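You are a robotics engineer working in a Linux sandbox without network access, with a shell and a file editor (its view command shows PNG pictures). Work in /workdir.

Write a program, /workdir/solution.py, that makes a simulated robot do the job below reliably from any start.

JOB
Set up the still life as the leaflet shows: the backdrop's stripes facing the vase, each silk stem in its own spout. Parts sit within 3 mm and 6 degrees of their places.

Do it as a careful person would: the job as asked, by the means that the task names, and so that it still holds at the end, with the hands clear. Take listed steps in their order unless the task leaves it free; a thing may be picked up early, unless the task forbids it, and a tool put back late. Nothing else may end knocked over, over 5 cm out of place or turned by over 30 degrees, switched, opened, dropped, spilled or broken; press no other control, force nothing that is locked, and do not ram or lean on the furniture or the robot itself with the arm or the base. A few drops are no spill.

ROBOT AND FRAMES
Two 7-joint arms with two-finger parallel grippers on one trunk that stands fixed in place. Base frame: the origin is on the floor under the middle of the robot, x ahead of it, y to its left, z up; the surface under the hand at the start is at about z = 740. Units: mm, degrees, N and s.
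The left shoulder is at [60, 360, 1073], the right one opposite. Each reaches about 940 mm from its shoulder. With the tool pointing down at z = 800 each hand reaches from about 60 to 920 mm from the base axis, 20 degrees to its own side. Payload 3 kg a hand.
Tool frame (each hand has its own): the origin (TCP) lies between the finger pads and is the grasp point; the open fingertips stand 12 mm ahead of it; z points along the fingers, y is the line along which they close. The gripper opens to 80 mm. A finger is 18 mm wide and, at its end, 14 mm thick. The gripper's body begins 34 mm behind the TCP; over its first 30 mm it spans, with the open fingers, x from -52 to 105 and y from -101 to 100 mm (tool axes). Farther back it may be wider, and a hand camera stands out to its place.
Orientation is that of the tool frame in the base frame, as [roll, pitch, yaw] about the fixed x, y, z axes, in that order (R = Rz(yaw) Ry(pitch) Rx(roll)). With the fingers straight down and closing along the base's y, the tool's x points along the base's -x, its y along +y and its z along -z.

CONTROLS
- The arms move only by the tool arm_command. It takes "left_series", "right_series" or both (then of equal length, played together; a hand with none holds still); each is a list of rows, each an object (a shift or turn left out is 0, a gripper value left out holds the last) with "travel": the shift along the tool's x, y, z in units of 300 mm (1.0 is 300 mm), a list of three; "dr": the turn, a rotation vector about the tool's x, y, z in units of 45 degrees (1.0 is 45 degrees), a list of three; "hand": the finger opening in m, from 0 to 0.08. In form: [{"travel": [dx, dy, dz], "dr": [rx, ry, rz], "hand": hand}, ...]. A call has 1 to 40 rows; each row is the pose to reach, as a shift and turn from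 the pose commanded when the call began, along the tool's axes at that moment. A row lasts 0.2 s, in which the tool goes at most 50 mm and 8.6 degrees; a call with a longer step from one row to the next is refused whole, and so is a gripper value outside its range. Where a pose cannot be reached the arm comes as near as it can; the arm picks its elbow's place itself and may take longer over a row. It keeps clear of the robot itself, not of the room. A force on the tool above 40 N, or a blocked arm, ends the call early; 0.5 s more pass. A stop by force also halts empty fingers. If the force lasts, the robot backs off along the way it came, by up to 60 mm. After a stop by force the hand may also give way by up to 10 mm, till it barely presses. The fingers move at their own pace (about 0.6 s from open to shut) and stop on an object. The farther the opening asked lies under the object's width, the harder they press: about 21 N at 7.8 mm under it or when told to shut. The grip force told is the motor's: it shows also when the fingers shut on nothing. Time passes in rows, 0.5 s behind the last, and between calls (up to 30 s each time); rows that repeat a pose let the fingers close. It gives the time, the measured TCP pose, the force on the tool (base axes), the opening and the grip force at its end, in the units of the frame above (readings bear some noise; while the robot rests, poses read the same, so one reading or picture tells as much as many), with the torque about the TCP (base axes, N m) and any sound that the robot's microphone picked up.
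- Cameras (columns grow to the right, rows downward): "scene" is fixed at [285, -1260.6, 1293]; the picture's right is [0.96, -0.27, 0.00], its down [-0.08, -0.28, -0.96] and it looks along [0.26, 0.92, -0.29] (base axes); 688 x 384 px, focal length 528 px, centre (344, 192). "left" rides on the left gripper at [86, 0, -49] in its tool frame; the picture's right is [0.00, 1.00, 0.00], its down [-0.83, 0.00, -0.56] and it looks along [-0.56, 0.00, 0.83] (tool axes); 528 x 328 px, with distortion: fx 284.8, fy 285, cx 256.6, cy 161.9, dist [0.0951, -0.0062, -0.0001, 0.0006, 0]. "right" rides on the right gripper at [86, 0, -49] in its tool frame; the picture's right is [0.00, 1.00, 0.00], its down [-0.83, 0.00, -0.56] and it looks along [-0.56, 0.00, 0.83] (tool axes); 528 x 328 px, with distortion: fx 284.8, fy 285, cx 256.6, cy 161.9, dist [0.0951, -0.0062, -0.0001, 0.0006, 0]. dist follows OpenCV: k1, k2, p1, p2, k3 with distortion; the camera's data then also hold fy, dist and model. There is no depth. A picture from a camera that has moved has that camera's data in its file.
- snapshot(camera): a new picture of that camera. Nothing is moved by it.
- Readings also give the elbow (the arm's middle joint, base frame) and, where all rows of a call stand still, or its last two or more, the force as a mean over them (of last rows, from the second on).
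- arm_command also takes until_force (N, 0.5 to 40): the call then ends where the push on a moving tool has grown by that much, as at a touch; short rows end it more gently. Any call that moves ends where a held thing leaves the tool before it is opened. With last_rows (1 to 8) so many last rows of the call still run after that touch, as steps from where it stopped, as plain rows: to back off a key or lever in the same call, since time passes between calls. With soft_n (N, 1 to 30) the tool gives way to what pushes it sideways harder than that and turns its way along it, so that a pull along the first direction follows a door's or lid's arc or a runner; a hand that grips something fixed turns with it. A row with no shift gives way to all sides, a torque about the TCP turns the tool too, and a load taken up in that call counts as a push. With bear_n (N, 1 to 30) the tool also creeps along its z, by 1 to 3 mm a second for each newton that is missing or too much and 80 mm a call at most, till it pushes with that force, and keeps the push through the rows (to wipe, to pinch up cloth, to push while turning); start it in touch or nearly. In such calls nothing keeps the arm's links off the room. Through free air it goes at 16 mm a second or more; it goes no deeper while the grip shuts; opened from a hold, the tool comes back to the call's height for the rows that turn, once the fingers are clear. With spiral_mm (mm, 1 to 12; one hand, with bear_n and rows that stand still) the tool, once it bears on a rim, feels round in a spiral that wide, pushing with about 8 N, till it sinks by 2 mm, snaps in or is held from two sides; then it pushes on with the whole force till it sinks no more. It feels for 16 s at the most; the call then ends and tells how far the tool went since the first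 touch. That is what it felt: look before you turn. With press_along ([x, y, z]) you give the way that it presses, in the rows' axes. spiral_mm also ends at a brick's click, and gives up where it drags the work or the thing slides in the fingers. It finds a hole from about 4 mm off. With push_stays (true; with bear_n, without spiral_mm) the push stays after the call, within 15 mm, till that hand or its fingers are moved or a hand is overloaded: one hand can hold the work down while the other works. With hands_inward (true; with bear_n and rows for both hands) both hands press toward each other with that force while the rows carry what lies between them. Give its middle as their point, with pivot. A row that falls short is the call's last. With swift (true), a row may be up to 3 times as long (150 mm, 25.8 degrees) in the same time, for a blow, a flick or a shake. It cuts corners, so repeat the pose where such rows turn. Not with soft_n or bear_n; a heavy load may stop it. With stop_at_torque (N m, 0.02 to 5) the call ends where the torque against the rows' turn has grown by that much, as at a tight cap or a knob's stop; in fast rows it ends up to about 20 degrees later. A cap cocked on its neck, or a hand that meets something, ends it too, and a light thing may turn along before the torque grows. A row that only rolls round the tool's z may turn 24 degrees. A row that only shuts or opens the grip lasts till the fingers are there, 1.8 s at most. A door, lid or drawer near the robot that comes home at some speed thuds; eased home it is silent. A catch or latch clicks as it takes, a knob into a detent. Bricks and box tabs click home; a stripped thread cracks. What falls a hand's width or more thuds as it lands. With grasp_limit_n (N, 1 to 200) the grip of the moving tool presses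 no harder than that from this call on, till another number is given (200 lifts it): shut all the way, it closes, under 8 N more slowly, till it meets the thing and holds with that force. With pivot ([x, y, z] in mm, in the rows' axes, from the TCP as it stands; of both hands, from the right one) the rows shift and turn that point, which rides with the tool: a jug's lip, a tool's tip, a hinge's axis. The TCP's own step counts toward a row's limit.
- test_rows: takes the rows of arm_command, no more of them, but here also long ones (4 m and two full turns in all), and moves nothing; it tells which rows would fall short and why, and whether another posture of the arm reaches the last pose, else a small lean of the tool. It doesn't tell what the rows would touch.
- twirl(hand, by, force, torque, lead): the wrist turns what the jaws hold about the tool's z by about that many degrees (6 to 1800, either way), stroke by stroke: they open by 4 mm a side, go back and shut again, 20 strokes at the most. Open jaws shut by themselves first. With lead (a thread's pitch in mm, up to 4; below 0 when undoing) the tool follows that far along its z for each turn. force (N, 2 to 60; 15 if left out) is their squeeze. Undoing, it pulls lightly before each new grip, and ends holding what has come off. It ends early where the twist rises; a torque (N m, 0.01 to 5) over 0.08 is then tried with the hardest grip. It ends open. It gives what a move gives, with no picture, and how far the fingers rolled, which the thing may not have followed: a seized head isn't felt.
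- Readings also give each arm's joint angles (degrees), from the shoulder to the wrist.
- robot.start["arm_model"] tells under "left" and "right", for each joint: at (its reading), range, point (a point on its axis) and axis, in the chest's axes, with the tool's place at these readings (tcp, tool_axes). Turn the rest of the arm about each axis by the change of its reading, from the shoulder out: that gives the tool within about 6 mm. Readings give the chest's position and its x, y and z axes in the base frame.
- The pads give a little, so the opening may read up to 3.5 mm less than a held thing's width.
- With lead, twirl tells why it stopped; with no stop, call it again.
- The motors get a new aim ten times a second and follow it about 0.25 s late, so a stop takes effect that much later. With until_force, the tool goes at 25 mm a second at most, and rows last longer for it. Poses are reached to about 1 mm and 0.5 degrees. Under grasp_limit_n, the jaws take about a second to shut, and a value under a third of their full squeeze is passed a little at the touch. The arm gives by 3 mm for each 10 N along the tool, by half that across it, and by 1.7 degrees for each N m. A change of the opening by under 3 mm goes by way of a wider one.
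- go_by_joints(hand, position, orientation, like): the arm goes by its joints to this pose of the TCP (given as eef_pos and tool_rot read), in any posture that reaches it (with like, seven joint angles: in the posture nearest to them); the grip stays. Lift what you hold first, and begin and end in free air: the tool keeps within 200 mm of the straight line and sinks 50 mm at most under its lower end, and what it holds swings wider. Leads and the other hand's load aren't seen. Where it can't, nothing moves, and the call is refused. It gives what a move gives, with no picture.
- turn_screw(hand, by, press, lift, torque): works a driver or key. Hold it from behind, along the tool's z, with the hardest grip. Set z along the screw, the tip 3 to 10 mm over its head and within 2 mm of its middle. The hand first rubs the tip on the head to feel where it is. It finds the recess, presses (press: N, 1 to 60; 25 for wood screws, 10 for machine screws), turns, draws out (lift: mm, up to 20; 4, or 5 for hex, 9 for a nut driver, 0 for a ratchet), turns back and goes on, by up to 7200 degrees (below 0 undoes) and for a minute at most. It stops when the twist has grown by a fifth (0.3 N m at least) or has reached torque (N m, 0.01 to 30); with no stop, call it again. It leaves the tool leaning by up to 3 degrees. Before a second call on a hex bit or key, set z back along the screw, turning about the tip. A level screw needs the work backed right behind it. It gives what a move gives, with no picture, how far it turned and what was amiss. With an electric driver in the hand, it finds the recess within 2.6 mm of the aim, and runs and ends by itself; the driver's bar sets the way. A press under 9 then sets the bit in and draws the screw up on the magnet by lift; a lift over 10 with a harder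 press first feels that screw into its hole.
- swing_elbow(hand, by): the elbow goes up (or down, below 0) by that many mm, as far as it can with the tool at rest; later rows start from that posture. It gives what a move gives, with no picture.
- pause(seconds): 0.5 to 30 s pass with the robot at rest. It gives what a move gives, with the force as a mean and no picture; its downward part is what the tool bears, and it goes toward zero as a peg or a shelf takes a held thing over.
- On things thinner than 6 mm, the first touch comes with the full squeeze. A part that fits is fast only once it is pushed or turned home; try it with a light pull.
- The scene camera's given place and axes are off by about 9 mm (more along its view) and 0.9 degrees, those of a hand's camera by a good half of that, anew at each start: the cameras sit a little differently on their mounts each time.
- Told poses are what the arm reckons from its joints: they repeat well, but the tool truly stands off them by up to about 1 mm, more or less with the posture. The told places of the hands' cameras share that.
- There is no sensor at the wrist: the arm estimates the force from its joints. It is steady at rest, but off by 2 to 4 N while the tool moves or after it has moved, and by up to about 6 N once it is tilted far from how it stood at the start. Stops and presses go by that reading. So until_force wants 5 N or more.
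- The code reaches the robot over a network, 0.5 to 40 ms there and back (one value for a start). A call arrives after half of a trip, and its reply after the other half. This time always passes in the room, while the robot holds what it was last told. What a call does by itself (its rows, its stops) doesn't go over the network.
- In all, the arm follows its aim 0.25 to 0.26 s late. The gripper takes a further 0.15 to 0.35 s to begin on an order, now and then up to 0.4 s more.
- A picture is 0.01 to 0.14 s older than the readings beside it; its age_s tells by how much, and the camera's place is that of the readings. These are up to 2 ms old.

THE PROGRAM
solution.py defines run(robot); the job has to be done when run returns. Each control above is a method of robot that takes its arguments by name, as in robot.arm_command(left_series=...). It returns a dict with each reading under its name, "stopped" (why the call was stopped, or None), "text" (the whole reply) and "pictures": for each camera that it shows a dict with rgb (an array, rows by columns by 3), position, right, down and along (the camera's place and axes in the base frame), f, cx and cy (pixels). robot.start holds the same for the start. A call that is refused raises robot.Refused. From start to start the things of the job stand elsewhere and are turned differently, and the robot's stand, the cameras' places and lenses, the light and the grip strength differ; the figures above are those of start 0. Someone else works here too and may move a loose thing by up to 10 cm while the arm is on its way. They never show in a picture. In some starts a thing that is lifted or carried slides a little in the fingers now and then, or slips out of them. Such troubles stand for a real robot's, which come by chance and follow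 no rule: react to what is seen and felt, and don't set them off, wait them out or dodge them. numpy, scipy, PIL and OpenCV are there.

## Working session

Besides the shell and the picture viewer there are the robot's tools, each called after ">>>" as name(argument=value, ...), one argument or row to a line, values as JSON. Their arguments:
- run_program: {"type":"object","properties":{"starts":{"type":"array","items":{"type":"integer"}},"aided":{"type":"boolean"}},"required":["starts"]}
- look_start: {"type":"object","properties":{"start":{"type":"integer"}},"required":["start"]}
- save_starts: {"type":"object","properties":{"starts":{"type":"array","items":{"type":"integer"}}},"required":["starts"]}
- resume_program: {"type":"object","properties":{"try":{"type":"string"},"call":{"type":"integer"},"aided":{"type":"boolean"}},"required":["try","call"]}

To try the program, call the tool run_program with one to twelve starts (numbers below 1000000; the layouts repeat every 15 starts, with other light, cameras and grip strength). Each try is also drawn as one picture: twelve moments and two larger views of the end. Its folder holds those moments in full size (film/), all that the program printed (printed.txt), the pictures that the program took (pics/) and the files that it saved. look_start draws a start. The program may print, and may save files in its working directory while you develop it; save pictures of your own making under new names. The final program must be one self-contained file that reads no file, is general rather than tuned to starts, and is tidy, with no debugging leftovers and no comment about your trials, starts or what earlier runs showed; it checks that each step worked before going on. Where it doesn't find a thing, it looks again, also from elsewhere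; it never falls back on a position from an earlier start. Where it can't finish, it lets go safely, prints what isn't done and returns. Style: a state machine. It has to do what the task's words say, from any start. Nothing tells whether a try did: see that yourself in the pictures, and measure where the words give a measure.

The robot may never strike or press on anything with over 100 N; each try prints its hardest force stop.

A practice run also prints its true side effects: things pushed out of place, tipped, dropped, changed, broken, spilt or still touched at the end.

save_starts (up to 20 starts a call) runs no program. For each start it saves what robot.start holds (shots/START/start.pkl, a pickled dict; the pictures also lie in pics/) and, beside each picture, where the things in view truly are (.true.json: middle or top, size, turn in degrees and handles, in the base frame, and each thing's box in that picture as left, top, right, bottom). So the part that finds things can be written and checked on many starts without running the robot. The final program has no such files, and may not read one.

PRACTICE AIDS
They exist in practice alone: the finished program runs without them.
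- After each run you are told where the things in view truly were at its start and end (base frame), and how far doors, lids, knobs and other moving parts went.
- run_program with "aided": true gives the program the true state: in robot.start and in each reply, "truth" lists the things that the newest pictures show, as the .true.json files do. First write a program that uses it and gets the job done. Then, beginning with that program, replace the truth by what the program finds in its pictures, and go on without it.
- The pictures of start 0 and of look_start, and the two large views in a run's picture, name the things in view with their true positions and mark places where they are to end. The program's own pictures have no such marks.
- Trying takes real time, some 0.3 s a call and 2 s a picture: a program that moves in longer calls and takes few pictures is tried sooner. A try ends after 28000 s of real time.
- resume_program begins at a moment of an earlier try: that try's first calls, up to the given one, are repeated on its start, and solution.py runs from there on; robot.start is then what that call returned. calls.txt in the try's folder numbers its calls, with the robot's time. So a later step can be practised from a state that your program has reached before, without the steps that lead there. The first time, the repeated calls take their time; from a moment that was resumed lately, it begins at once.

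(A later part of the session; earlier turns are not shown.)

>>> run_program(
  starts=[15],
  aided=true,
)

```text
start 15: the program ran to its end; ended at 40 s after 22 calls; force stops 0; side effects: none; picture: runs/015_start15/film.png
truly, at the start (base frame, mm): striped backdrop middle [605.0, 315.0, 877.0], turned 0.0 degrees; flat vase middle [483.0, -76.0, 796.0], turned 134.0 degrees; five spout lid middle [530.0, -335.0, 776.0], turned -21.0 degrees; silk fern middle [665.0, 200.0, 835.0], turned -90.0 degrees; silk daisy middle [433.0, 67.0, 754.0], turned 86.0 degrees; silk rose middle [448.0, 132.0, 759.0], turned 4.0 degrees; silk poppy middle [823.0, 125.0, 753.0], turned 149.0 degrees; silk leaf sprig middle [544.0, 200.0, 834.0], turned -90.0 degrees; still life stage middle [655.0, -25.0, 771.0], turned -90.0 degrees; still life board middle [605.0, -25.0, 766.0], turned -90.0 degrees
truly, at the end (base frame, mm): striped backdrop middle [605.0, 315.0, 877.0], turned 0.0 degrees; flat vase middle [483.0, -76.0, 796.0], turned 134.0 degrees; five spout lid middle [530.0, -335.0, 776.0], turned -21.0 degrees; silk fern middle [665.0, 200.0, 835.0], turned -90.0 degrees; silk daisy middle [433.0, 67.0, 754.0], turned 86.0 degrees; silk rose middle [448.0, 132.0, 759.0], turned 4.0 degrees; silk poppy middle [823.0, 125.0, 753.0], turned 149.0 degrees; silk leaf sprig middle [544.0, 200.0, 834.0], turned -90.0 degrees; still life stage middle [655.0, -25.0, 771.0], turned -90.0 degrees; still life board middle [605.0, -25.0, 766.0], turned -90.0 degrees; flower leaflet middle [953.0, -270.0, 873.0], turned -89.0 degrees
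swing aim [0. 0. 0.] err [-0.5  0.   0.2] [ 0.18 -0.13 -0.  ] F [2.9, 1.5, -1.8]
(0, 0, -25) aim [  0.   0. -25.] err [-0.1 -0.2 -0.3] [ 0.17 -0.14 -0.  ] F [2.4, 1.9, -2.0]
(0, 0, 0) aim [  0.   0. -25.] err [-0.1 -0.2 -0.3] [ 0.17 -0.14 -0.  ] F [2.5, 1.3, -2.2]
(0.5, 0, 0) aim [  0.5   0.  -25. ] err [-0.2  0.  -0.1] [ 0.17 -0.14 -0.  ] F [2.7, 2.2, -2.7]
(0.5, 0, 0) aim [  1.   0. -25.] err [-0.7  0.1 -0.1] [ 0.17 -0.14 -0.  ] F [2.4, 2.5, -2.7]
(0.5, 0, 0) aim [  1.5   0.  -25. ] err [ 0.2  0.1 -0.1] [ 0.17 -0.14 -0.  ] F [3.3, 2.4, -2.0]
(-0.5, 0, 0) aim [  1.   0. -25.] err [ 0.8  0.1 -0.2] [ 0.17 -0.14 -0.  ] F [3.9, 2.4, -2.7]
(-0.5, 0, 0) aim [  0.5   0.  -25. ] err [-0.4  0.  -0.2] [ 0.17 -0.14 -0.  ] F [1.4, 2.4, -2.4]
(0, 0.5, 0) aim [  0.5   0.5 -25. ] err [-0.4 -0.5 -0.1] [ 0.17 -0.14 -0.  ] F [1.7, 2.1, -2.8]
(0, 0.5, 0) aim [  0.5   1.  -25. ] err [-0.1  0.6 -0.3] [ 0.18 -0.13 -0.  ] F [3.2, 1.3, -3.4]
(0, -0.5, 0) aim [  0.5   0.5 -25. ] err [ 0.3  0.3 -0.1] [ 0.18 -0.13 -0.  ] F [2.7, 2.1, -1.8]
(0, 0, -0.5) aim [  0.5   0.5 -25.5] err [0.3 0.3 0.5] [ 0.17 -0.14 -0.  ] F [2.9, 2.2, -2.6]
(0, 0, -5) aim [  0.5   0.5 -30.5] err [-0.1  0.3  0. ] [ 0.18 -0.13 -0.  ] F [2.4, 1.8, -3.5]
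(0, 0, -25) aim [  0.5   0.5 -55.5] err [-0.3  0.5 -0.3] [ 0.17 -0.14 -0.  ] F [2.7, 1.0, -3.0]
(0, 0, 30) aim [  0.5   0.5 -25.5] err [-0.3  0.1 -0.5] [ 0.17 -0.14 -0.  ] F [1.6, 1.5, -2.6]
(0, 0, -30) aim [  0.5   0.5 -55.5] err [-0.3  0.5  0.3] [ 0.17 -0.14 -0.  ] F [3.2, 1.1, -1.5]
(0, 18, 25) aim [  0.5  18.5 -30.5] err [0.3 0.  0.4] [ 0.17 -0.14 -0.  ] F [1.8, 2.7, -2.8]
(0, -18, -25) aim [  0.5   0.5 -55.5] err [0.  0.1 0.1] [ 0.17 -0.14 -0.  ] F [2.6, 1.9, -2.0]
pause aim [  0.5   0.5 -55.5] err [0.  0.1 0.1] [ 0.17 -0.14 -0.  ] F [2.7, 1.9, -1.7]
pause aim [  0.5   0.5 -55.5] err [0.  0.1 0. ] [ 0.17 -0.14 -0.  ] F [2.8, 1.6, -2.3]
pause aim [  0.5   0.5 -55.5] err [0.  0.1 0.1] [ 0.17 -0.14 -0.  ] F [2.7, 1.6, -2.3]
```

```bash
cd /workdir/runs; cat 015*/printed.txt
```

```text
swing aim [0. 0. 0.] err [-0.5  0.   0.2] [ 0.18 -0.13 -0.  ] F [2.9, 1.5, -1.8]
(0, 0, -25) aim [  0.   0. -25.] err [-0.1 -0.2 -0.3] [ 0.17 -0.14 -0.  ] F [2.4, 1.9, -2.0]
(0, 0, 0) aim [  0.   0. -25.] err [-0.1 -0.2 -0.3] [ 0.17 -0.14 -0.  ] F [2.5, 1.3, -2.2]
(0.5, 0, 0) aim [  0.5   0.  -25. ] err [-0.2  0.  -0.1] [ 0.17 -0.14 -0.  ] F [2.7, 2.2, -2.7]
(0.5, 0, 0) aim [  1.   0. -25.] err [-0.7  0.1 -0.1] [ 0.17 -0.14 -0.  ] F [2.4, 2.5, -2.7]
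(0.5, 0, 0) aim [  1.5   0.  -25. ] err [ 0.2  0.1 -0.1] [ 0.17 -0.14 -0.  ] F [3.3, 2.4, -2.0]
(-0.5, 0, 0) aim [  1.   0. -25.] err [ 0.8  0.1 -0.2] [ 0.17 -0.14 -0.  ] F [3.9, 2.4, -2.7]
(-0.5, 0, 0) aim [  0.5   0.  -25. ] err [-0.4  0.  -0.2] [ 0.17 -0.14 -0.  ] F [1.4, 2.4, -2.4]
(0, 0.5, 0) aim [  0.5   0.5 -25. ] err [-0.4 -0.5 -0.1] [ 0.17 -0.14 -0.  ] F [1.7, 2.1, -2.8]
(0, 0.5, 0) aim [  0.5   1.  -25. ] err [-0.1  0.6 -0.3] [ 0.18 -0.13 -0.  ] F [3.2, 1.3, -3.4]
(0, -0.5, 0) aim [  0.5   0.5 -25. ] err [ 0.3  0.3 -0.1] [ 0.18 -0.13 -0.  ] F [2.7, 2.1, -1.8]
(0, 0, -0.5) aim [  0.5   0.5 -25.5] err [0.3 0.3 0.5] [ 0.17 -0.14 -0.  ] F [2.9, 2.2, -2.6]
(0, 0, -5) aim [  0.5   0.5 -30.5] err [-0.1  0.3  0. ] [ 0.18 -0.13 -0.  ] F [2.4, 1.8, -3.5]
(0, 0, -25) aim [  0.5   0.5 -55.5] err [-0.3  0.5 -0.3] [ 0.17 -0.14 -0.  ] F [2.7, 1.0, -3.0]
(0, 0, 30) aim [  0.5   0.5 -25.5] err [-0.3  0.1 -0.5] [ 0.17 -0.14 -0.  ] F [1.6, 1.5, -2.6]
(0, 0, -30) aim [  0.5   0.5 -55.5] err [-0.3  0.5  0.3] [ 0.17 -0.14 -0.  ] F [3.2, 1.1, -1.5]
(0, 18, 25) aim [  0.5  18.5 -30.5] err [0.3 0.  0.4] [ 0.17 -0.14 -0.  ] F [1.8, 2.7, -2.8]
(0, -18, -25) aim [  0.5   0.5 -55.5] err [0.  0.1 0.1] [ 0.17 -0.14 -0.  ] F [2.6, 1.9, -2.0]
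pause aim [  0.5   0.5 -55.5] err [0.  0.1 0.1] [ 0.17 -0.14 -0.  ] F [2.7, 1.9, -1.7]
pause aim [  0.5   0.5 -55.5] err [0.  0.1 0. ] [ 0.17 -0.14 -0.  ] F [2.8, 1.6, -2.3]
pause aim [  0.5   0.5 -55.5] err [0.  0.1 0.1] [ 0.17 -0.14 -0.  ] F [2.7, 1.6, -2.3]
```

```bash
cd /workdir/dev; python3 ov.py 013_start15 2 520x420 3 76 40 79
```

```text
(no output)
```

View /tmp/o.png

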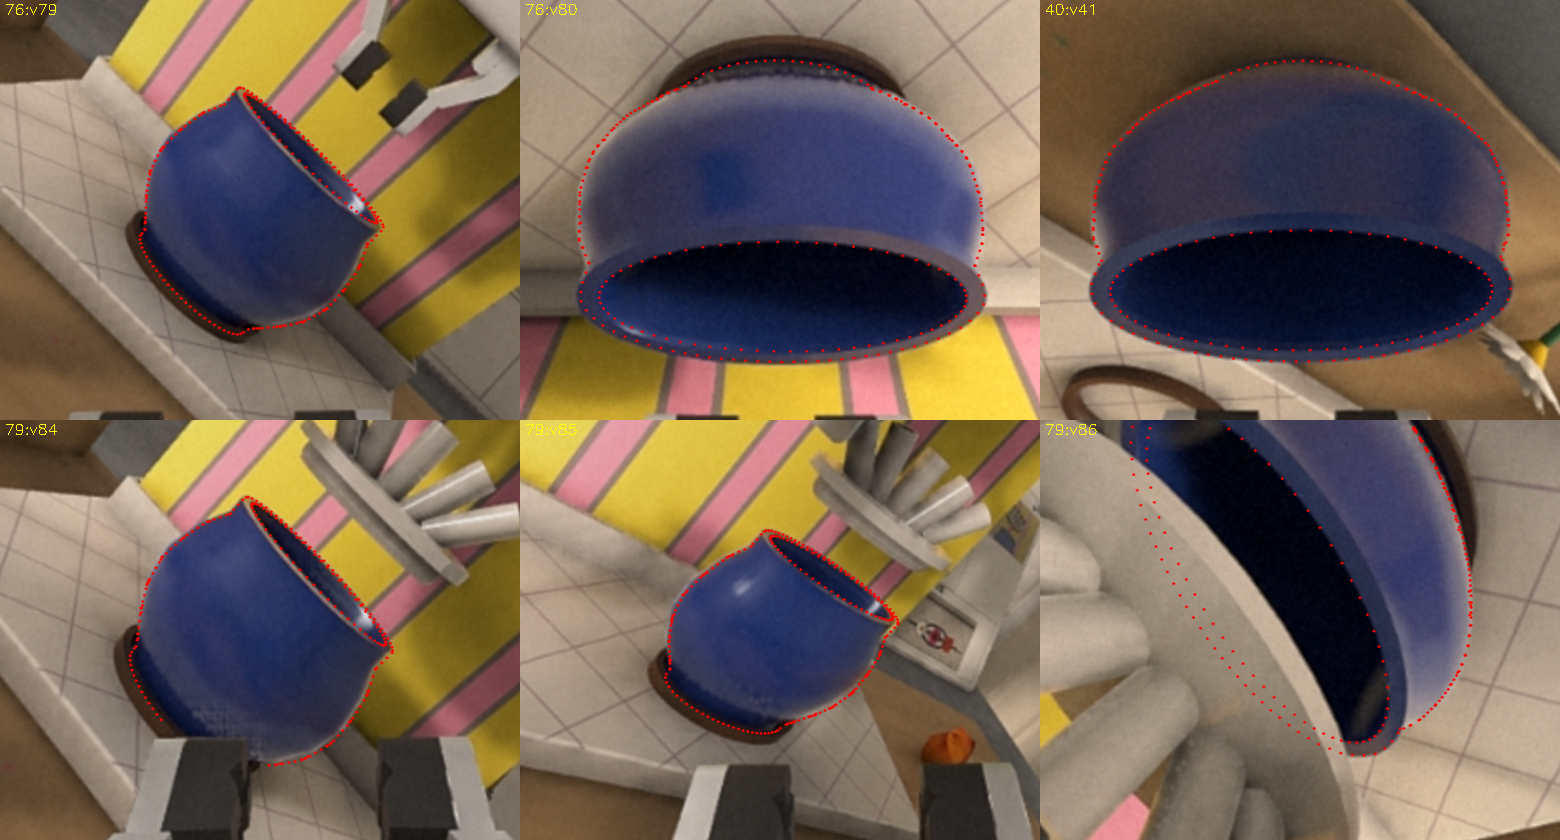

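```bash
cd /workdir/dev; ls; wc -l src/*; cat build.sh
```

```text
ba.py
base.py
build.sh
dv.py
kin.py
layouts.pkl
mont.py
ov.py
pl.py
src
src_old3
t1.py
t10.py
t11.py
t12.py
t13.py
t14.py
t15.py
t2.py
t3.py
t4.py
t5.py
t6.py
t7.py
t8.py
t9.py
vis.py
x1.py
x2.py
x3.py
x4.py
x5.py
x6.py
x7.py
xbase.py
xlog.py
  104 src/a_head.py
  398 src/b_arm.py
  305 src/c_view.py
  247 src/d_parts.py
  187 src/e_find.py
  229 src/f_bench.py
  183 src/g_plan.py
  289 src/h_job.py
 1942 total
#!/bin/bash
# build.sh [extra file]: concatenates the sources into solution.py
cd /workdir/dev; if [ -n "$1" ]; then cat src/[a-y]_*.py "$@" > ../solution.py; else cat src/*.py > ../solution.py; fi; python3 -m py_compile ../solution.py; wc -l ../solution.py
```

```bash
cd /workdir/dev; cat src/a_head.py src/b_arm.py
```

```text
"""Sets up the still life in the leaflet's order: backdrop, vase, lid, rose, daisy, poppy, sprig, fern.

Units are mm, degrees and N. A pose is a 4 x 4 matrix in the base frame.
"""
import copy
import itertools

import cv2
import numpy as np
from scipy.ndimage import map_coordinates
from scipy.spatial.distance import cdist
from scipy.spatial.transform import Rotation

X, Y, Z = np.eye(3)
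HANDS = ("left", "right")


class Trouble(Exception):
    """A step did not work out."""


# ---------------------------------------------------------------- geometry

def norm(v):
    return np.linalg.norm(v, axis=-1)


def unit(v):
    v = np.asarray(v, float)
    return v / np.maximum(norm(v), 1e-9)[..., None]


def turn(axis, deg):
    """Rotation matrices about one unit axis, for an angle or an array of angles."""
    x, y, z = axis
    k = np.array([[0, -z, y], [z, 0, -x], [-y, x, 0.0]])
    a = np.radians(deg)[..., None, None] if np.ndim(deg) else np.radians(deg)
    return np.eye(3) + np.sin(a) * k + (1 - np.cos(a)) * (k @ k)


def from_rotvec(v):
    return Rotation.from_rotvec(v, degrees=True).as_matrix()


def rotvec(R):
    return Rotation.from_matrix(R[:3, :3]).as_rotvec(degrees=True)


def pose(p=(0, 0, 0), R=np.eye(3)):
    T = np.eye(4)
    T[:3, :3], T[:3, 3] = R, p
    return T


def inv(T):
    return np.linalg.inv(T)


def apply(T, points):
    return np.asarray(points, float) @ T[:3, :3].T + T[:3, 3]


def shifted(T, by):
    return pose(T[:3, 3] + by, T[:3, :3])


def axes(z, x):
    """The rotation with this z axis and its x axis as near to x as can be."""
    z = unit(z)
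    x = unit(x - z * np.dot(x, z))
    return np.c_[x, np.cross(z, x), z]


def angle(a, b):
    return np.degrees(np.arccos(np.clip(np.sum(unit(a) * unit(b), -1), -1, 1)))


def gap(A, B):
    """Distance and angle between two poses."""
    return norm(A[:3, 3] - B[:3, 3]), norm(rotvec(A[:3, :3].T @ B[:3, :3]))


def between(A, B, s):
    return pose(A[:3, 3] + s * (B[:3, 3] - A[:3, 3]), A[:3, :3] @ from_rotvec(s * rotvec(inv(A) @ B)))


def line(a, b, step):
    a, b = np.asarray(a, float), np.asarray(b, float)
    return np.linspace(a, b, max(2, int(np.ceil(norm(b - a) / step)) + 1))


def oval(rx, ry, z, n=32):
    a = np.linspace(0, 2 * np.pi, n, endpoint=False)
    return np.c_[rx * np.cos(a), ry * np.sin(a), np.full(n, float(z))]


def corners(low, high):
    return np.array(list(itertools.product(*zip(low, high))), float)


def lattice(low, high, step):
    spans = [np.linspace(a, b, int(np.ceil((b - a) / step)) + 1) for a, b in zip(low, high)]
    return np.stack(np.meshgrid(*spans, indexing="ij"), -1).reshape(-1, len(spans))


# ---------------------------------------------------------------- the arms

def angle_about(axis, a, b):
    a = a - (a @ axis)[..., None] * axis
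    b = b - (b @ axis)[..., None] * axis
    return np.degrees(np.arctan2(np.cross(a, b) @ axis, (a * b).sum(-1)))


def two_turns(w1, w2, a, b):
    """Both pairs of angles with turn(w1, t1) turn(w2, t2) a = b, for axes square to each other."""
    a = a + 0 * b
    u, v = b @ w1, a @ w2
    rest = (b * b).sum(-1) - u * u - v * v
    side = np.sqrt(np.where(rest >= 0, rest, np.nan))
    for sign in (1, -1):
        mid = u[..., None] * w1 + v[..., None] * w2 + sign * side[..., None] * np.cross(w1, w2)
        yield angle_about(w1, mid, b), angle_about(w2, a, mid)


class Chain:
    """The joints of one arm, kept as they stand when all read zero."""

    # Balls round the links: link, place from the shoulder (y to the inner side), radius.
    BALLS = np.array([
        (0, 0, 0, -290, 105), (0, 0, 0, -190, 75), (0, 0, 0, -100, 70), (0, 0, 55, 0, 72), (0, 0, -55, 0, 72),
        (1, 0, 0, 90, 70), (1, 0, 0, 160, 64), (2, 10, 0, 230, 66), (2, 82, 52, 316, 64), (2, 82, -52, 316, 64),
        (3, 30, 0, 380, 68), (3, 0, 0, 440, 62), (4, 0, 15, 500, 60), (4, 0, 55, 560, 50), (4, 0, 75, 620, 45),
        (4, 0, 68, 700, 58), (5, 0, 0, 700, 58), (5, -45, 0, 700, 56), (5, -88, 0, 680, 52), (5, -88, 0, 725, 50)])

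    def __init__(self, model, chest):
        self.limits = np.array(model["range"])
        self.axis = unit(np.array(model["axis"]) @ chest[:3, :3].T)
        self.point = apply(chest, model["point"])
        tool = chest @ pose(model["tcp"], axes(model["tool_axes"][2], np.array(model["tool_axes"][0])))
        R, t = self.links(-np.array(model["at"]))
        self.axis = np.einsum("kij,kj->ki", R, self.axis)
        self.point = np.einsum("kij,kj->ki", R, self.point) + t
        self.tool = pose(t[6], R[6]) @ tool
        self.ball_link = self.BALLS[:, 0].astype(int)
        self.ball_place = self.point[0] + self.BALLS[:, 1:4] * [1, -np.sign(self.point[0, 1]), 1]

    def links(self, q):
        q = np.asarray(q, float)
        R, t, Rs, ts = np.eye(3), np.zeros(3), [], []
        for k in range(7):
            S = turn(self.axis[k], q[..., k])
            t = t + (R @ (self.point[k] - S @ self.point[k])[..., None])[..., 0]
            R = R @ S
            Rs.append(R), ts.append(t)
        return np.stack(Rs, -3), np.stack(ts, -2)

    def place(self, q):
        """The tool's place and axes and the middles of the balls, for rows of joint angles."""
        R, t = self.links(q)
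        balls = np.einsum("nkij,kj->nki", R[:, self.ball_link], self.ball_place) + t[:, self.ball_link]
        return R[:, 6] @ self.tool[:3, 3] + t[:, 6], R[:, 6] @ self.tool[:3, :3], balls

    def tool_at(self, q):
        p, R, _ = self.place(np.array([q]))
        return pose(p[0], R[0])

    def slack(self, q):
        """Degrees left to the nearest joint stop or to the stretched arm."""
        ends = np.minimum(q - self.limits[:, 0], self.limits[:, 1] - q).min(-1)
        return np.minimum(ends, q[..., 3] - 33)

    def spare_reach(self, poses):
        """How much longer the stretched arm is than it has to be for each tool pose."""
        c = self.point
        to_flange = poses[:, :3, 3] - (self.tool[2, 3] - c[4, 2]) * poses[:, :3, 2] - c[0]
        along = (to_flange * poses[:, :3, 2]).sum(1)
        across = np.sqrt(np.maximum(norm(to_flange) ** 2 - along ** 2, 0)) - norm(c[6, :2] - c[4, :2])
        return norm(c[3] - c[0]) + norm(c[4] - c[3]) - np.hypot(along, across)

    def postures(self, T):
        """All joint angles that put the tool at T, for a range of angles of the last joint."""
        w, c = self.axis, self.point
        q7 = np.arange(*self.limits[6], 3.0)
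        whole = T @ inv(self.tool)
        R6 = whole[:3, :3] @ turn(w[6], -q7)
        wrist = apply(whole, c[6]) + R6 @ (c[4] - c[6])
        a, b = c[4] - c[3], c[0] - c[3]
        cos = (a @ a + b @ b - norm(wrist - c[0]) ** 2) / (2 * norm(a) * norm(b))
        q4 = (angle_about(w[3], a, b) - np.degrees(np.arccos(np.where(abs(cos) < 1, cos, np.nan)))) % 360
        R4 = turn(w[3], q4)
        from_wrist = np.einsum("kji,kj->ki", R6, c[0] - wrist)
        from_forearm = np.einsum("kji,j->ki", R4, b) - a
        found = []
        for q5, q6 in two_turns(w[4], w[5], from_wrist, from_forearm):
            R3 = R6 @ turn(w[5], -q6) @ turn(w[4], -q5) @ R4.transpose(0, 2, 1)
            for q1, q2 in two_turns(w[0], w[1], w[2], R3 @ w[2]):
                rest = turn(w[1], -q2) @ turn(w[0], -q1) @ R3
                found.append(np.c_[q1, q2, angle_about(w[2], w[1], rest @ w[1]), q4, q5, q6, q7])
        q = np.concatenate(found)
        q = q[np.isfinite(q).all(1)]
        return q[self.slack(q) > 4]

    def follow(self, q, T):
        """The posture at T that the arm slides into from q, or None."""
        p, R, _ = self.place(np.array([q]))
        for _ in range(8):
            Rs, ts = self.links(q)
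            axis = np.einsum("kij,kj->ki", Rs, self.axis)
            arm = p[0] - np.einsum("kij,kj->ki", Rs, self.point) - ts
            J = np.r_[np.radians(np.cross(axis, arm)).T, 5 * axis.T]
            error = np.r_[T[:3, 3] - p[0], 5 * rotvec(T[:3, :3] @ R[0].T)]
            if norm(error) < 0.5:
                return q if self.slack(q) > 3 else None
            q = q + np.clip(J.T @ np.linalg.solve(J @ J.T + 0.02 * np.eye(6), error), -12, 12)
            p, R, _ = self.place(np.array([q]))
        return None


def balls(points, radius):
    points = np.reshape(points, (-1, 3))
    return np.c_[points, np.full(len(points), float(radius))]


NOTHING = np.zeros((0, 4))
PALM = np.concatenate([
    balls(lattice((0, -81, -100), (0, 81, -54), 23), 21), balls(lattice((-12, -78, -40), (12, 78, -40), 24), 6),
    balls(lattice((-40, -6, -74), (-40, 6, -54), 20), 14), balls(line((35, 0, -92), (75, 0, -74), 15), 9),
    balls((93, 0, -66), 22), balls([(0, 0, -122), (0, 0, -155)], 46), balls([(0, 68, -135), (0, -68, -135)], 26)])
FINGER = np.concatenate([balls(lattice((-5.3, 4, -4), (5.3, 10, 8), 6), 4),
                         balls([(0, 10, -11), (0, 14, -19), (0, 16, -28)], 10)])
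TOOL_DOWN = axes(-Z, -X)
CAMERA = pose((86, 0, -49), axes((-0.5625, 0, 0.8268), Y))


def finger_balls(opening):
    finger = FINGER + [0, opening / 2, 0, 0]
    return np.r_[finger, finger * [1, -1, 1, 1]]


def hand_balls(opening, load=NOTHING):
    return np.concatenate([PALM, finger_balls(opening), load])


def block(T, low, high, rounding=0.0):
    """An obstacle: a box in the frame T, grown all round by rounding."""
    low, high = np.array(low, float), np.array(high, float)
    return T @ pose((low + high) / 2), (high - low) / 2, rounding


class Space:
    """What an arm has to keep clear of: blocks, and balls for the other arm."""

    def __init__(self, blocks, others=NOTHING):
        self.blocks, self.others = list(blocks), others
        self.axes = np.concatenate([b[0][:3, :3] for b in blocks], axis=1).astype(np.float32)
        self.offsets = np.concatenate([b[0][:3, 3] @ b[0][:3, :3] for b in blocks]).astype(np.float32)
        self.halves = np.concatenate([b[1] for b in blocks]).astype(np.float32)
        self.rounding = np.array([b[2] for b in blocks], np.float32)

    def distance(self, points, spare=0.0):
        """From each point to the nearest thing; the other arm counts as spare mm nearer."""
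        flat = points.reshape(-1, 3).astype(np.float32)
        d = np.abs(flat @ self.axes - self.offsets) - self.halves
        x, y, z = d[:, 0::3], d[:, 1::3], d[:, 2::3]
        outside = np.sqrt(np.maximum(x, 0) ** 2 + np.maximum(y, 0) ** 2 + np.maximum(z, 0) ** 2)
        d = (outside + np.minimum(np.maximum(np.maximum(x, y), z), 0) - self.rounding).min(1)
        if len(self.others):
            d = np.minimum(d, (cdist(flat, self.others[:, :3]) - self.others[:, 3]).min(1) - spare)
        return d.reshape(points.shape[:-1])

    def around(self, points, reach):
        """The same without the blocks that are far from all these points."""
        low, high = points.min(0), points.max(0)
        near = [b for b in self.blocks
                if norm(np.maximum(abs(apply(inv(b[0]), (low + high) / 2)) - b[1], 0)) < reach + norm(high - low) / 2 + b[2]]
        return Space(near or self.blocks, self.others)

    def hand_room(self, poses, hand):
        poses, rooms = np.reshape(poses, (-1, 4, 4)), []
        for some in np.array_split(poses, len(poses) * len(hand) // 8000 + 1):
            points = hand[:, :3] @ some[:, :3, :3].transpose(0, 2, 1) + some[:, None, :3, 3]
            rooms.append((self.distance(points, 15) - hand[:, 3]).min(1))
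        return np.concatenate(rooms)

    def hidden(self, eyes, targets, short=25):
        """For each eye, the share of the targets with something in between."""
        eyes, which = np.unique(np.round(eyes), axis=0, return_inverse=True)
        shares = []
        for eye in eyes:
            ends = targets + unit(eye - targets) * short
            points = ends + np.linspace(0, 1, 40)[:, None, None] ** 1.5 * (eye - ends)
            shares.append(np.mean(self.distance(points).min(0) < 1.5))
        return np.array(shares)[which.ravel()]


class Arm:
    """One arm with its hand and camera: its readings, its planning and its moves."""

    WEIGHTS = np.array([1.5, 1.5, 1.2, 1.2, 0.7, 0.7, 0.4])

    def __init__(self, robot, name, readings):
        self.robot, self.name, self.readings = robot, name, readings
        chest = pose(readings["chest position"], np.array(readings["chest axes"]).T)
        self.chain = Chain(robot.start["arm_model"][name], chest)
        self.mount, self.white = np.eye(4), np.ones(3)
        self.load = NOTHING
        self.settled, self.aim, self.home = True, self.T, self.q
        self.random = np.random.default_rng(0)

    @property
    def T(self):
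        R = Rotation.from_euler("xyz", self.readings[self.name + "_tool_rot"], degrees=True).as_matrix()
        return pose(self.readings[self.name + "_eef_pos"], R)

    @property
    def q(self):
        return np.array(self.readings[self.name + "_joint angles"])

    @property
    def opening(self):
        return self.readings[self.name + "_opening"]

    @property
    def hand(self):
        return hand_balls(self.opening, self.load)

    def body(self, q=None, hand=None):
        """Balls round the whole arm."""
        hand = self.hand if hand is None else hand
        p, R, links = self.chain.place(np.array([self.q if q is None else q]))
        return np.r_[np.c_[links[0], Chain.BALLS[:, 4]], np.c_[hand[:, :3] @ R[0].T + p[0], hand[:, 3]]]

    def link_room(self, q, space):
        """How far the links keep from the room, and the hand from its own upper arm."""
        p, R, links = self.chain.place(q)
        radii = Chain.BALLS[:, 4]
        room = (space.distance(links[:, 5:], 15) - radii[5:]).min(1)
        tips = np.array([(0, 85, -75), (0, -85, -75), (93, 0, -66), (0, 0, 0)]) @ R.transpose(0, 2, 1) + p[:, None]
        own = norm(tips[:, :, None] - links[:, None, :16]) - radii[:16] - 35
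        wrist = norm(links[:, 15:, None] - links[:, None, :6]) - radii[:6] - 70
        return np.minimum(room, np.minimum(own.min((1, 2)), wrist.min((1, 2))))

    def room(self, q, space, hand):
        p, R, _ = self.chain.place(q)
        points = hand[:, :3] @ R.transpose(0, 2, 1) + p[:, None]
        return np.minimum(self.link_room(q, space), (space.distance(points, 15) - hand[:, 3]).min(1))

    def posture(self, poses, space, near=None, margin=12):
        """The best postures for going through these poses in straight lines, and their cost."""
        q = self.chain.postures(poses[0])
        if not len(q):
            return None
        near = self.q if near is None else near
        room = self.link_room(q, space)
        wrist_line = np.maximum(0, 14 - abs(q[:, 5])) * np.maximum(0, 1 - abs(abs(q[:, 4]) - 90) / 40)
        cost = (0.25 * norm((q - near) * self.WEIGHTS) + 2.5 * np.maximum(0, 25 - self.chain.slack(q))
                + np.maximum(0, 50 - room) + 0.15 * abs(q[:, 2]) + 0.1 * abs(q[:, 0]) + 2 * wrist_line)
        tried = []
        for k in np.argsort(cost):
            if room[k] < margin or any(norm(q[k] - other) < 25 for other in tried):
                continue
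            tried.append(q[k])
            path = self.trace(q[k], poses)
            if path is not None and self.link_room(path, space).min() > margin - 4:
                return path, cost[k] + 2 * max(0, 15 - self.chain.slack(path).min())
            if len(tried) > 3:
                break
        return None

    def trace(self, q, poses):
        path = [q]
        for A, B in zip(poses, poses[1:]):
            distance, turned = gap(A, B)
            for s in np.linspace(0, 1, int(max(distance / 40, turned / 12)) + 2)[1:]:
                q = self.chain.follow(path[-1], between(A, B, s))
                if q is None or abs(q - path[-1]).max() > 28:
                    return None
                path.append(q)

    def route(self, goal, space):
        """Postures to go through by the joints, as far from everything as can be found."""
        hand, start = self.hand, self.q
        ends = np.array([start, goal])
        tight = self.room(ends, space, hand)

        def free(a, b, margin):
            q = np.linspace(a, b, int(norm((b - a) * self.WEIGHTS) / 2.5) + 2)
            away = norm((q[:, None] - ends) * self.WEIGHTS)
            need = np.minimum(margin, (tight - 3 + 0.8 * away).min(1))
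            return all((self.room(q[k::4], space, hand) > need[k::4]).all() for k in range(min(4, len(q))))

        for margin, tries in ((35, 120), (22, 400), (12, 700)):
            path = ends if free(start, goal, margin) else self.grow(ends, lambda a, b: free(a, b, margin), tries)
            if path is not None:
                short = [0]
                while short[-1] < len(path) - 1:
                    later = range(len(path) - 1, short[-1], -1)
                    short.append(next(k for k in later if k == short[-1] + 1 or free(path[short[-1]], path[k], margin)))
                return [path[k] for k in short[1:]]
        return None

    def grow(self, ends, free, tries):
        """Grows a tree of free joint moves from either end till the two meet."""
        trees = [[(end, None)] for end in ends]
        for tree in trees:
            T = self.chain.tool_at(tree[0][0])
            for by in (70 * Z, 140 * Z - 30 * X, 240 * Z - 70 * X, -80 * T[:3, 2], 60 * Z - 140 * T[:3, 2]):
                path = self.trace(tree[0][0], [T, shifted(T, by)])
                if path is not None and free(path[0], path[-1]):
                    tree.append((path[-1], 0))
        pairs = sorted(itertools.product(*(range(len(tree)) for tree in trees)), key=sum)[1:]
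        low, high = self.chain.limits.T + [[8], [-8]]
        for k in range(tries):
            if pairs:
                meeting = pairs.pop(0)
            else:
                one, other = trees[k % 2], trees[1 - k % 2]
                aim = ends[0] + self.random.random() * (ends[1] - ends[0]) + self.random.normal(0, 15 + k / 12, 7)
                aim = np.clip(aim, np.maximum(low, [-999, -999, -999, 42, -999, -999, -999]), high)
                parent = np.argmin([norm((q - aim) * self.WEIGHTS) for q, _ in one])
                step = aim - one[parent][0]
                q = one[parent][0] + step * min(1, 45 / norm(step * self.WEIGHTS))
                if not free(one[parent][0], q):
                    continue
                one.append((q, parent))
                meeting = (len(one) - 1, np.argmin([norm((x - q) * self.WEIGHTS) for x, _ in other]))[::1 - 2 * (k % 2)]
            if free(trees[0][meeting[0]][0], trees[1][meeting[1]][0]):
                halves = [[], []]
                for half, tree, node in zip(halves, trees, meeting):
                    while node is not None:
                        half.append(tree[node][0])
                        node = tree[node][1]
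                return halves[0][::-1] + halves[1]
        return None

    def note(self, reply):
        self.readings.update({k: v for k, v in reply.items() if k != "pictures"})
        return reply.get("stopped")

    def travel(self, route, T):
        """Goes through free air along a route that ends at the pose T."""
        for q in route[:-1]:
            self.swing(q, self.chain.tool_at(q))
        self.swing(route[-1], T)

    def swing(self, q, T, splits=3):
        start = self.q
        if abs(q - start).max() < 0.3:
            return
        try:
            orientation = Rotation.from_matrix(T[:3, :3]).as_euler("xyz", degrees=True)
            stopped = self.note(self.robot.go_by_joints(
                hand=self.name, position=T[:3, 3].tolist(), orientation=orientation.tolist(), like=q.tolist()))
        except self.robot.Refused as why:
            if not splits:
                raise Trouble(f"the {self.name} arm refuses a move: {why}")
            middle = (start + q) / 2
            self.swing(middle, self.chain.tool_at(middle), splits - 1)
            return self.swing(q, T, splits - 1)
        self.settled, self.aim = False, self.T if stopped else T
        if stopped or gap(self.T, T)[0] > 10:
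            raise Trouble(f"the {self.name} arm was stopped on its way: {stopped}")

    def slide(self, *poses, speed=100, opening=None, hold=0, **options):
        """Moves the tool through poses in straight lines; returns why it was stopped, if it was."""
        back, rows = inv(self.aim), []
        for A, B in zip((self.aim,) + poses, poses):
            distance, turned = gap(A, B)
            count = int(np.ceil(max(distance / (0.2 * speed), turned / min(7.5, 0.06 * speed), 1)))
            rows += [back @ between(A, B, (k + 1) / count) for k in range(count)]
        while len(rows) + hold > 40:
            rows = rows[::-2][::-1]
        rows = [{"travel": (T[:3, 3] / 300).tolist(), "dr": (rotvec(T) / 45).tolist()} for T in rows + rows[-1:] * hold]
        if opening is not None:
            rows[0]["hand"] = float(np.clip(opening, 0, 80)) / 1000
        stopped = self.note(self.robot.arm_command(**{self.name + "_series": rows}, **options))
        self.settled, self.aim = hold >= 3, self.T if stopped else poses[-1]
        return stopped

    def aiming_at(self, T):
        """The pose to ask for so that the tool, which hangs a little off its aim, comes to T."""
        return self.aim @ inv(self.T) @ T

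    def grip(self, opening):
        self.slide(self.aim, opening=opening, hold=4)
        return self.opening

    def settle(self):
        if not self.settled:
            self.note(self.robot.pause(seconds=0.5))
            self.settled = True

    def look(self, blocks, spheres):
        """A picture from the hand at rest, without what these things and its own fingers cover."""
        self.settle()
        view = View(self.robot.snapshot(camera=self.name)["pictures"][self.name], self.mount, self.white)
        view.cover(blocks, spheres)
        for side in (1, -1):
            for low, high in (((-10, -1, -7), (10, 16, 13)), ((-11, 4, -40), (11, 28, -5))):
                view.open_to[view.hull(apply(self.T, (corners(low, high) + Y * self.opening / 2) * [1, side, 1]), 4)] = 0
        return view
```

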